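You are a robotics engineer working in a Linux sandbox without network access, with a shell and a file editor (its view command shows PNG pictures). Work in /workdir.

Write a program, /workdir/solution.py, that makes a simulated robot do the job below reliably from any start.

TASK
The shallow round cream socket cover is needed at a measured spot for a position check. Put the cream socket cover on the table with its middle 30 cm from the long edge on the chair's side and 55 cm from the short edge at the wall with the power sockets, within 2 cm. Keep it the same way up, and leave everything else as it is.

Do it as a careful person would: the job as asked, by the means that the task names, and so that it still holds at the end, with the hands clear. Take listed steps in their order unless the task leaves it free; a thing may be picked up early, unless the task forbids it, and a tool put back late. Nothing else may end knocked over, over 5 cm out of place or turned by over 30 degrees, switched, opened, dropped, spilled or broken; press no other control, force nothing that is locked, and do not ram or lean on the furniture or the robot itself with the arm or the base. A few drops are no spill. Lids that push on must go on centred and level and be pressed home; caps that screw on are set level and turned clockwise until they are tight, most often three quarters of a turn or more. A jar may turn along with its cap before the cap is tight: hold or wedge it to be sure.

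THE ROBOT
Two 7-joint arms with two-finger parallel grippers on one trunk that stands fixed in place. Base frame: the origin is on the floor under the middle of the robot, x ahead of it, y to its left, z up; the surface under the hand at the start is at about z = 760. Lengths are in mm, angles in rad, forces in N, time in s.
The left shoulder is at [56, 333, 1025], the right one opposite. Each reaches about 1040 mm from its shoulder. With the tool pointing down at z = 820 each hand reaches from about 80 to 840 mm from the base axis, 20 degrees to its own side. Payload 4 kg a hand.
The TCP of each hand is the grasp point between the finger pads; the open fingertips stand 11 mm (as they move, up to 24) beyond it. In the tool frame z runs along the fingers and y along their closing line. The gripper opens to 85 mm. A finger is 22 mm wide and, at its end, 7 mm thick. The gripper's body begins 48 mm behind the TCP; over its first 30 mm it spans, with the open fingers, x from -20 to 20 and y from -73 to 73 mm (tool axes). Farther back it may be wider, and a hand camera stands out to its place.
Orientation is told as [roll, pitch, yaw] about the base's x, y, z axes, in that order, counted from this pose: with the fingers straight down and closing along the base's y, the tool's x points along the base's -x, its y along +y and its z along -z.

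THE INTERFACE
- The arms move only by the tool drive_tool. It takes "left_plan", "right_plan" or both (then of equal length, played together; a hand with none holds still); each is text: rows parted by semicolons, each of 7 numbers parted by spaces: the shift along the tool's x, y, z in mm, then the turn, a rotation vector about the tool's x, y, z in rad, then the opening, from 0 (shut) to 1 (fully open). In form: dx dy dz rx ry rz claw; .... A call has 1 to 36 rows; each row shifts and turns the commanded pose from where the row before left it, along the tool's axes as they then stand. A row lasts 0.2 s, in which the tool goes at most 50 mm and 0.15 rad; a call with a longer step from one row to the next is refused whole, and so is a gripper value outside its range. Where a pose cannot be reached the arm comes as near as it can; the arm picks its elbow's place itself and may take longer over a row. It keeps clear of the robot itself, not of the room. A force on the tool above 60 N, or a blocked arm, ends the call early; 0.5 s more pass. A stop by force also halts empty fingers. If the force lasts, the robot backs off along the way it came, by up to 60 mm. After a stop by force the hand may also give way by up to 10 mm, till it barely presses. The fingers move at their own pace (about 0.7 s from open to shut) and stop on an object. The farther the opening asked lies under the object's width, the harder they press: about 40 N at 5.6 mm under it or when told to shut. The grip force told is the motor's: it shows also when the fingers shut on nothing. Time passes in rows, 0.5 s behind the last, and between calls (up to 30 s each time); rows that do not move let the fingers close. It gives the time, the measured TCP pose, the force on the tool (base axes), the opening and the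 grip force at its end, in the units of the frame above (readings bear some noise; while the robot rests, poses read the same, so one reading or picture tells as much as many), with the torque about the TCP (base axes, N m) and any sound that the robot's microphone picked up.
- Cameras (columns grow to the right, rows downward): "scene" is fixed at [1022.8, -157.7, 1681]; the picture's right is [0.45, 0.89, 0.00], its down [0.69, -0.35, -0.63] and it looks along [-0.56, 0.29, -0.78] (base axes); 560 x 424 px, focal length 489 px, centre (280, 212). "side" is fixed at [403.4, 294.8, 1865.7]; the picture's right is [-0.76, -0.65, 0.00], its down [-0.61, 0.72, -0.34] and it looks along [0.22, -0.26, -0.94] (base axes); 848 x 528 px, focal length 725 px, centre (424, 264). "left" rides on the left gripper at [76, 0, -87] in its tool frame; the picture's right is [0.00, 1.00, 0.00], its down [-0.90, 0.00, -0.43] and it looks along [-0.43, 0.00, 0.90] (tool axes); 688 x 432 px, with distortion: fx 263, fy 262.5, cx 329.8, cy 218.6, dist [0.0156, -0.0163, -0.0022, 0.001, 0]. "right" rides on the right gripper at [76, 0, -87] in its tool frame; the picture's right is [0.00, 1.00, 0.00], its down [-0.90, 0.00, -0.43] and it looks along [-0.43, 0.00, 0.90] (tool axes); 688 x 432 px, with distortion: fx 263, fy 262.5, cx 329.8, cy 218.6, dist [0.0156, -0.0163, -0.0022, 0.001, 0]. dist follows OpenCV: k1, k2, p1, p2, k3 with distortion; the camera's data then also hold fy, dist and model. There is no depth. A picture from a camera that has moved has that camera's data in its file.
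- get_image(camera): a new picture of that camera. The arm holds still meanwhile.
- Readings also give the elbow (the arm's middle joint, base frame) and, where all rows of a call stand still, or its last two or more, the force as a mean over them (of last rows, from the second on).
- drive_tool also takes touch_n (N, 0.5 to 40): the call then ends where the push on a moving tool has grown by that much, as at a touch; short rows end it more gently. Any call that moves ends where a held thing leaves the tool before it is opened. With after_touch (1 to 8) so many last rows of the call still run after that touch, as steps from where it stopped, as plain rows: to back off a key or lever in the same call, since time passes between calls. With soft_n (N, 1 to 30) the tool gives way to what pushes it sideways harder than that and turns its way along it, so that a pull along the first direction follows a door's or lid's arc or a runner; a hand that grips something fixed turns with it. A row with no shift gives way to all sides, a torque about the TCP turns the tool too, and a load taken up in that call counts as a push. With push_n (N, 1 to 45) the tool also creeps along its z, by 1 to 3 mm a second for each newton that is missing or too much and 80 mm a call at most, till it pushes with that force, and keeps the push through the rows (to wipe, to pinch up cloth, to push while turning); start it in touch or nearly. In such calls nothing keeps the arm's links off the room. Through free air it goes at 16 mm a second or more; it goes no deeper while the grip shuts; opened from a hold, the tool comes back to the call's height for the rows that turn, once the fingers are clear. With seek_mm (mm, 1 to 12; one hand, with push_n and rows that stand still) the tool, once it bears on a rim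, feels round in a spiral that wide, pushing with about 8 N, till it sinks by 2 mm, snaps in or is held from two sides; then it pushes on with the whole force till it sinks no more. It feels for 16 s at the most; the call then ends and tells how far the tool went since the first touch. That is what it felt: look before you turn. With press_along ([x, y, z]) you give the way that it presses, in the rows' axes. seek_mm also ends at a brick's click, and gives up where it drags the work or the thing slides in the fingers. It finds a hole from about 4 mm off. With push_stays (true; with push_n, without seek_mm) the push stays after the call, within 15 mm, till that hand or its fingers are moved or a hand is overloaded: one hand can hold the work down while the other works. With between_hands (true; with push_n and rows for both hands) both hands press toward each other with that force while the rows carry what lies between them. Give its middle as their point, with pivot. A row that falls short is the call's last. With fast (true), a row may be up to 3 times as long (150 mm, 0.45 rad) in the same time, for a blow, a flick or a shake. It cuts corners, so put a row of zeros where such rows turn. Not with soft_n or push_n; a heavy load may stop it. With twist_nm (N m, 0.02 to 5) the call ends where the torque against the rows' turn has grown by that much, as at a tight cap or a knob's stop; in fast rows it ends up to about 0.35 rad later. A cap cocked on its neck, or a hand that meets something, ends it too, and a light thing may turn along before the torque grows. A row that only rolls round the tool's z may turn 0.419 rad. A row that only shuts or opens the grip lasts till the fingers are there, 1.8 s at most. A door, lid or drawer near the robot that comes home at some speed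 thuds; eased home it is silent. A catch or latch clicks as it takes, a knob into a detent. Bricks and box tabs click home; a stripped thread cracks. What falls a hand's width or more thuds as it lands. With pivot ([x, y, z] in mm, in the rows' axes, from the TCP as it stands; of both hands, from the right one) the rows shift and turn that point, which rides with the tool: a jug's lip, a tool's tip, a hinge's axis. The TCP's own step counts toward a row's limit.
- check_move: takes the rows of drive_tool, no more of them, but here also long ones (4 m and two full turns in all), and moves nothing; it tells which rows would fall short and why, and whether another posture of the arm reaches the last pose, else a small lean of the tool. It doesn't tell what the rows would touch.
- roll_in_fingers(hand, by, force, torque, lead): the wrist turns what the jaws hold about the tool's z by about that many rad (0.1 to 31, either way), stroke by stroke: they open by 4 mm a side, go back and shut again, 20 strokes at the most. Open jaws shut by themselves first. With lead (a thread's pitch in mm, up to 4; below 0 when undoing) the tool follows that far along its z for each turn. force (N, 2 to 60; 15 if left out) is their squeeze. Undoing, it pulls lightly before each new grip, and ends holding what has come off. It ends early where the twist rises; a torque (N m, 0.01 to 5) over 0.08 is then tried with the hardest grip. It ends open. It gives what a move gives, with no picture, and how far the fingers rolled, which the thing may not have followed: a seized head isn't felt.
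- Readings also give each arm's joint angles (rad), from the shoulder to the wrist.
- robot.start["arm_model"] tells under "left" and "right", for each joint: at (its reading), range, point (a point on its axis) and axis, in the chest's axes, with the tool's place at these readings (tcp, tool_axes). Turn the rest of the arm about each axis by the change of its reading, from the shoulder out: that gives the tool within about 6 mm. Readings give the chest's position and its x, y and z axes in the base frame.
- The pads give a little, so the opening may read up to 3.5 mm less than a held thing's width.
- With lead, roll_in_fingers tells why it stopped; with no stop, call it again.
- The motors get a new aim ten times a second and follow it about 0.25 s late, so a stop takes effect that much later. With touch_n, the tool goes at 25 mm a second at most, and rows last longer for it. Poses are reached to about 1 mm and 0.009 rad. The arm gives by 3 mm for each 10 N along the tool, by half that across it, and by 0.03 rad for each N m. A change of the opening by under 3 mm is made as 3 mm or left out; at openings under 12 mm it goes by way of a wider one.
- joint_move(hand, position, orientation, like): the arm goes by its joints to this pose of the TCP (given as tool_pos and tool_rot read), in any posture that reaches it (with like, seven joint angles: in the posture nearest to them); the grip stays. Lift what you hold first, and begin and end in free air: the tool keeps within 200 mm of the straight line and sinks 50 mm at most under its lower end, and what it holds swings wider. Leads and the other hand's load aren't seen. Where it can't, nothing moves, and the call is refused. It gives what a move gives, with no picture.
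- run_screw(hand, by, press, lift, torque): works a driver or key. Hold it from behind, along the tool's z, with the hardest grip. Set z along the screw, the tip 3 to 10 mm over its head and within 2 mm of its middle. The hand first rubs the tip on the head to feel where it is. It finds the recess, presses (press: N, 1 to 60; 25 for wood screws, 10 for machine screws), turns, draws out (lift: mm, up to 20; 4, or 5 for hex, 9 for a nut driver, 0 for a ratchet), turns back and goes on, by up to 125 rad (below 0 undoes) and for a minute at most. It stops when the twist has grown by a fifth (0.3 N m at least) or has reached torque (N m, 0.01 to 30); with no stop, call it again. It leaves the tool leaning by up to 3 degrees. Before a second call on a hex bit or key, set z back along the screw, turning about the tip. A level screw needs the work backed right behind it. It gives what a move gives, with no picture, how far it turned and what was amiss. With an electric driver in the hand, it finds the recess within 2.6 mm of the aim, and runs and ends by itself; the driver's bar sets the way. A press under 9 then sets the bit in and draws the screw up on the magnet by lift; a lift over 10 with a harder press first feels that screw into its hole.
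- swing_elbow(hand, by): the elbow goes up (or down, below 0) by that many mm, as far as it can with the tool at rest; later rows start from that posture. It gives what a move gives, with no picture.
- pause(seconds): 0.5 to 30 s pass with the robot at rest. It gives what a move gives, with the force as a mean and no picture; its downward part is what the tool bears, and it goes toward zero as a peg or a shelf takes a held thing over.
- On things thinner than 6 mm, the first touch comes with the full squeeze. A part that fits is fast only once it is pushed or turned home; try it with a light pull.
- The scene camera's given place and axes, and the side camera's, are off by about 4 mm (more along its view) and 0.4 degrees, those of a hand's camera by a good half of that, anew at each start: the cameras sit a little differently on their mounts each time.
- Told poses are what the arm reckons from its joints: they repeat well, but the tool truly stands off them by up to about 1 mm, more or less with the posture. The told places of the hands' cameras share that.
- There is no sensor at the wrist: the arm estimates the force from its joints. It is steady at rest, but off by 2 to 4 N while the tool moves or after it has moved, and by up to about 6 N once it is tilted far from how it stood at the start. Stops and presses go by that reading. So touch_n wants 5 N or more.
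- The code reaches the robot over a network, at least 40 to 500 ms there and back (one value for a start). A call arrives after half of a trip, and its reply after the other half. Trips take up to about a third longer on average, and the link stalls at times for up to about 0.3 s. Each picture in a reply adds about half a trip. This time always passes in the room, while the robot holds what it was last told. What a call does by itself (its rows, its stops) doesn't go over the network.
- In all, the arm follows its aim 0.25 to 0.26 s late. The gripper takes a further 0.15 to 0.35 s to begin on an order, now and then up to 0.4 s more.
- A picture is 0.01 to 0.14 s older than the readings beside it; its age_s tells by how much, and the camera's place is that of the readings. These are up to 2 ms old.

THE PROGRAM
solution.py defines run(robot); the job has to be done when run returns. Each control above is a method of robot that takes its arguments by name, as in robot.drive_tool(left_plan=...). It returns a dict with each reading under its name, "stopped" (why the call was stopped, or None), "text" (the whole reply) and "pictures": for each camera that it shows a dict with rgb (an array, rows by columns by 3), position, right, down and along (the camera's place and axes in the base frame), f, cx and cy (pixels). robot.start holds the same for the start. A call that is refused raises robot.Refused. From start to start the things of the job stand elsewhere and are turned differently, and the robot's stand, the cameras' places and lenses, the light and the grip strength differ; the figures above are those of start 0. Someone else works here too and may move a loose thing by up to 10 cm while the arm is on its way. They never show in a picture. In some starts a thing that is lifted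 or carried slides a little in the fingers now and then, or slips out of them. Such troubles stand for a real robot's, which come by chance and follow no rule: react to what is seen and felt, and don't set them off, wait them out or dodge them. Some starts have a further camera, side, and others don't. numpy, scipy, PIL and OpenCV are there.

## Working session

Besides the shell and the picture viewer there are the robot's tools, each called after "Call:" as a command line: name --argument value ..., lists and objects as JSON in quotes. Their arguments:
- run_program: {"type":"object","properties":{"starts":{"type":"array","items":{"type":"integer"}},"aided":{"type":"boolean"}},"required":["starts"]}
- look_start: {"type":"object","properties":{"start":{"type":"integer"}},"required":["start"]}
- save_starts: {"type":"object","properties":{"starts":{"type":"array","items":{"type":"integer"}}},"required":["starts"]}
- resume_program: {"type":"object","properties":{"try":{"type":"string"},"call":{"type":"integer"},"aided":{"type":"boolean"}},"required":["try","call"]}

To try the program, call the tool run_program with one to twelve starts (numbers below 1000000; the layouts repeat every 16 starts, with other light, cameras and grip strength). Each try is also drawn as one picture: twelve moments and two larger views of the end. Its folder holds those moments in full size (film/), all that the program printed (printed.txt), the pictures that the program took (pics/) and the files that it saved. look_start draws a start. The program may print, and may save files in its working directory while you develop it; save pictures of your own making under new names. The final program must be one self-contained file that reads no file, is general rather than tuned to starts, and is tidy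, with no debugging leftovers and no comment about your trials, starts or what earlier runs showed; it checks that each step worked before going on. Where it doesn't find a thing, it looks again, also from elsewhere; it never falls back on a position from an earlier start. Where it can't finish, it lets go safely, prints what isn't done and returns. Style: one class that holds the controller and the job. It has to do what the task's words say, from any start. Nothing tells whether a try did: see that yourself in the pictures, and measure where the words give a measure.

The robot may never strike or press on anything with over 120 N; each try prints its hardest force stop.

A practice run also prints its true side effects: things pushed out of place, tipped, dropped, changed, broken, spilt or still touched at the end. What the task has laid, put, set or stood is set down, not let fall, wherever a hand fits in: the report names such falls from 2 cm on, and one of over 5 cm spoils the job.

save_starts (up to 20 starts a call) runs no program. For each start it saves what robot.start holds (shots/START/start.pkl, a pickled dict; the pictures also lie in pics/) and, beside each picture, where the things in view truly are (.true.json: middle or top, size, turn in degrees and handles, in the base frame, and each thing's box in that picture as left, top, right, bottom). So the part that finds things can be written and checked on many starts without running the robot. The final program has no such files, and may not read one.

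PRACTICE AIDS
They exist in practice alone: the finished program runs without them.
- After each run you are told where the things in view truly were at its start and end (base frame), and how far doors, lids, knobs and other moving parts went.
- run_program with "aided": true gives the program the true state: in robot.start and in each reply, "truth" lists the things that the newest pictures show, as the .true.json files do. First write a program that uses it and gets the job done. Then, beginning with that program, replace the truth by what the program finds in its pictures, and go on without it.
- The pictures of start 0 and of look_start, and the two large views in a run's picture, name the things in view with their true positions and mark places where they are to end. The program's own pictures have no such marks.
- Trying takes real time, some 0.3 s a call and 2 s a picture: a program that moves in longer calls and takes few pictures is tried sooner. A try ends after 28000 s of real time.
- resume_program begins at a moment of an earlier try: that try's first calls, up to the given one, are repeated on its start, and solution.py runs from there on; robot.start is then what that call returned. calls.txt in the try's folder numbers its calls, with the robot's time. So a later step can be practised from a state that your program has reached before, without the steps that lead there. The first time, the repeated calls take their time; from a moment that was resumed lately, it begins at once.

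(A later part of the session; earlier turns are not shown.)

View /workdir/dev/m.png

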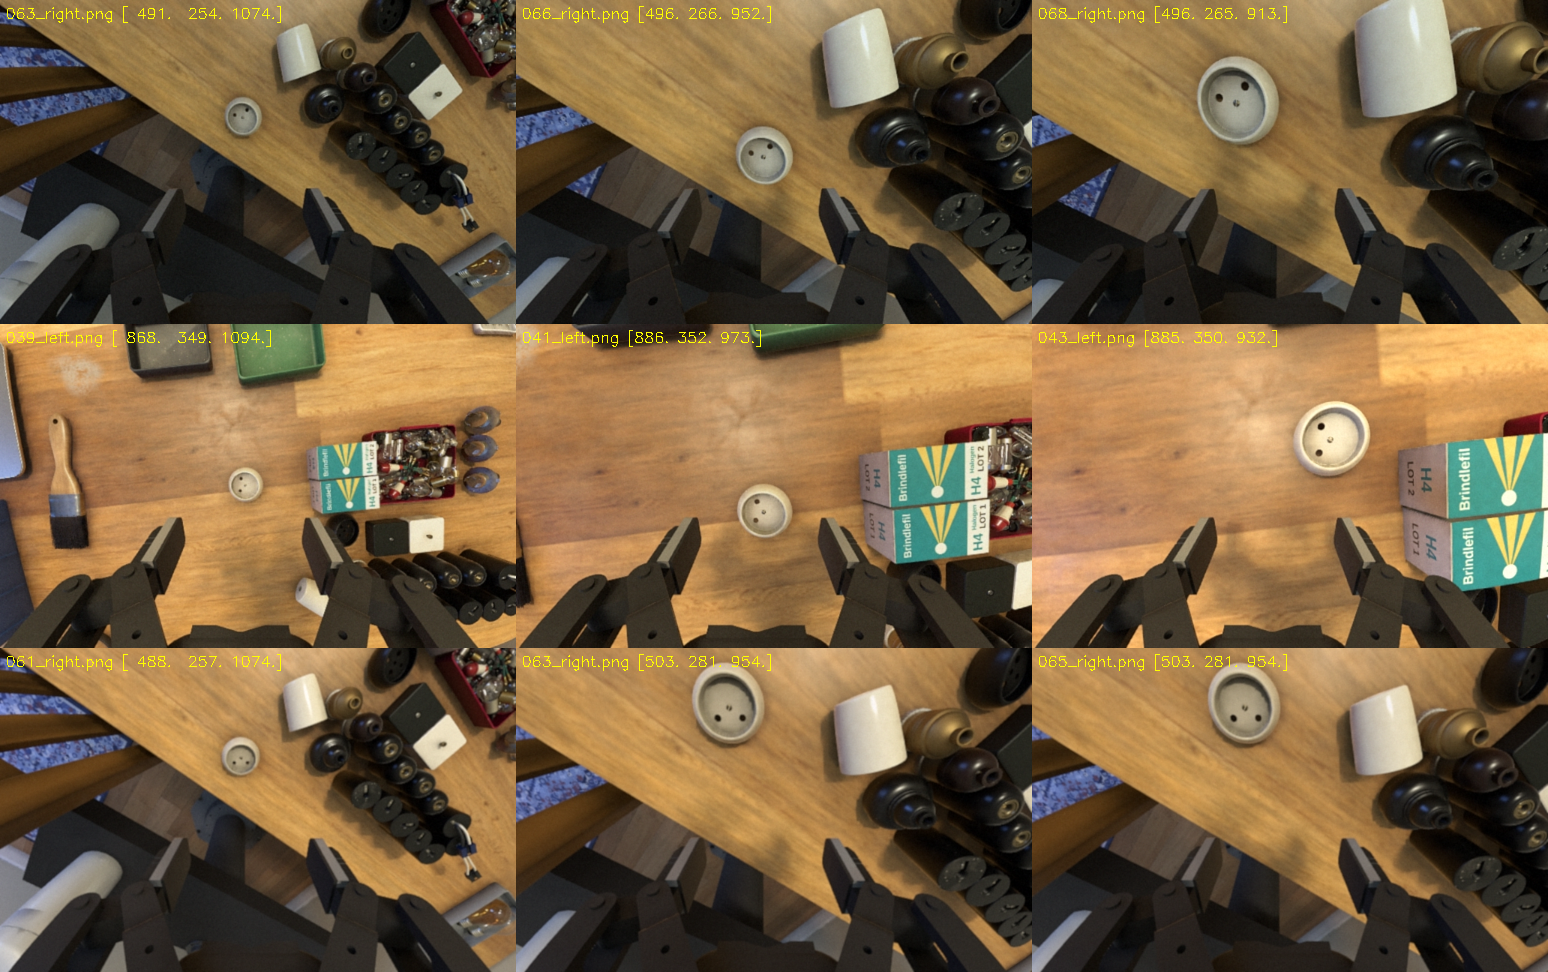

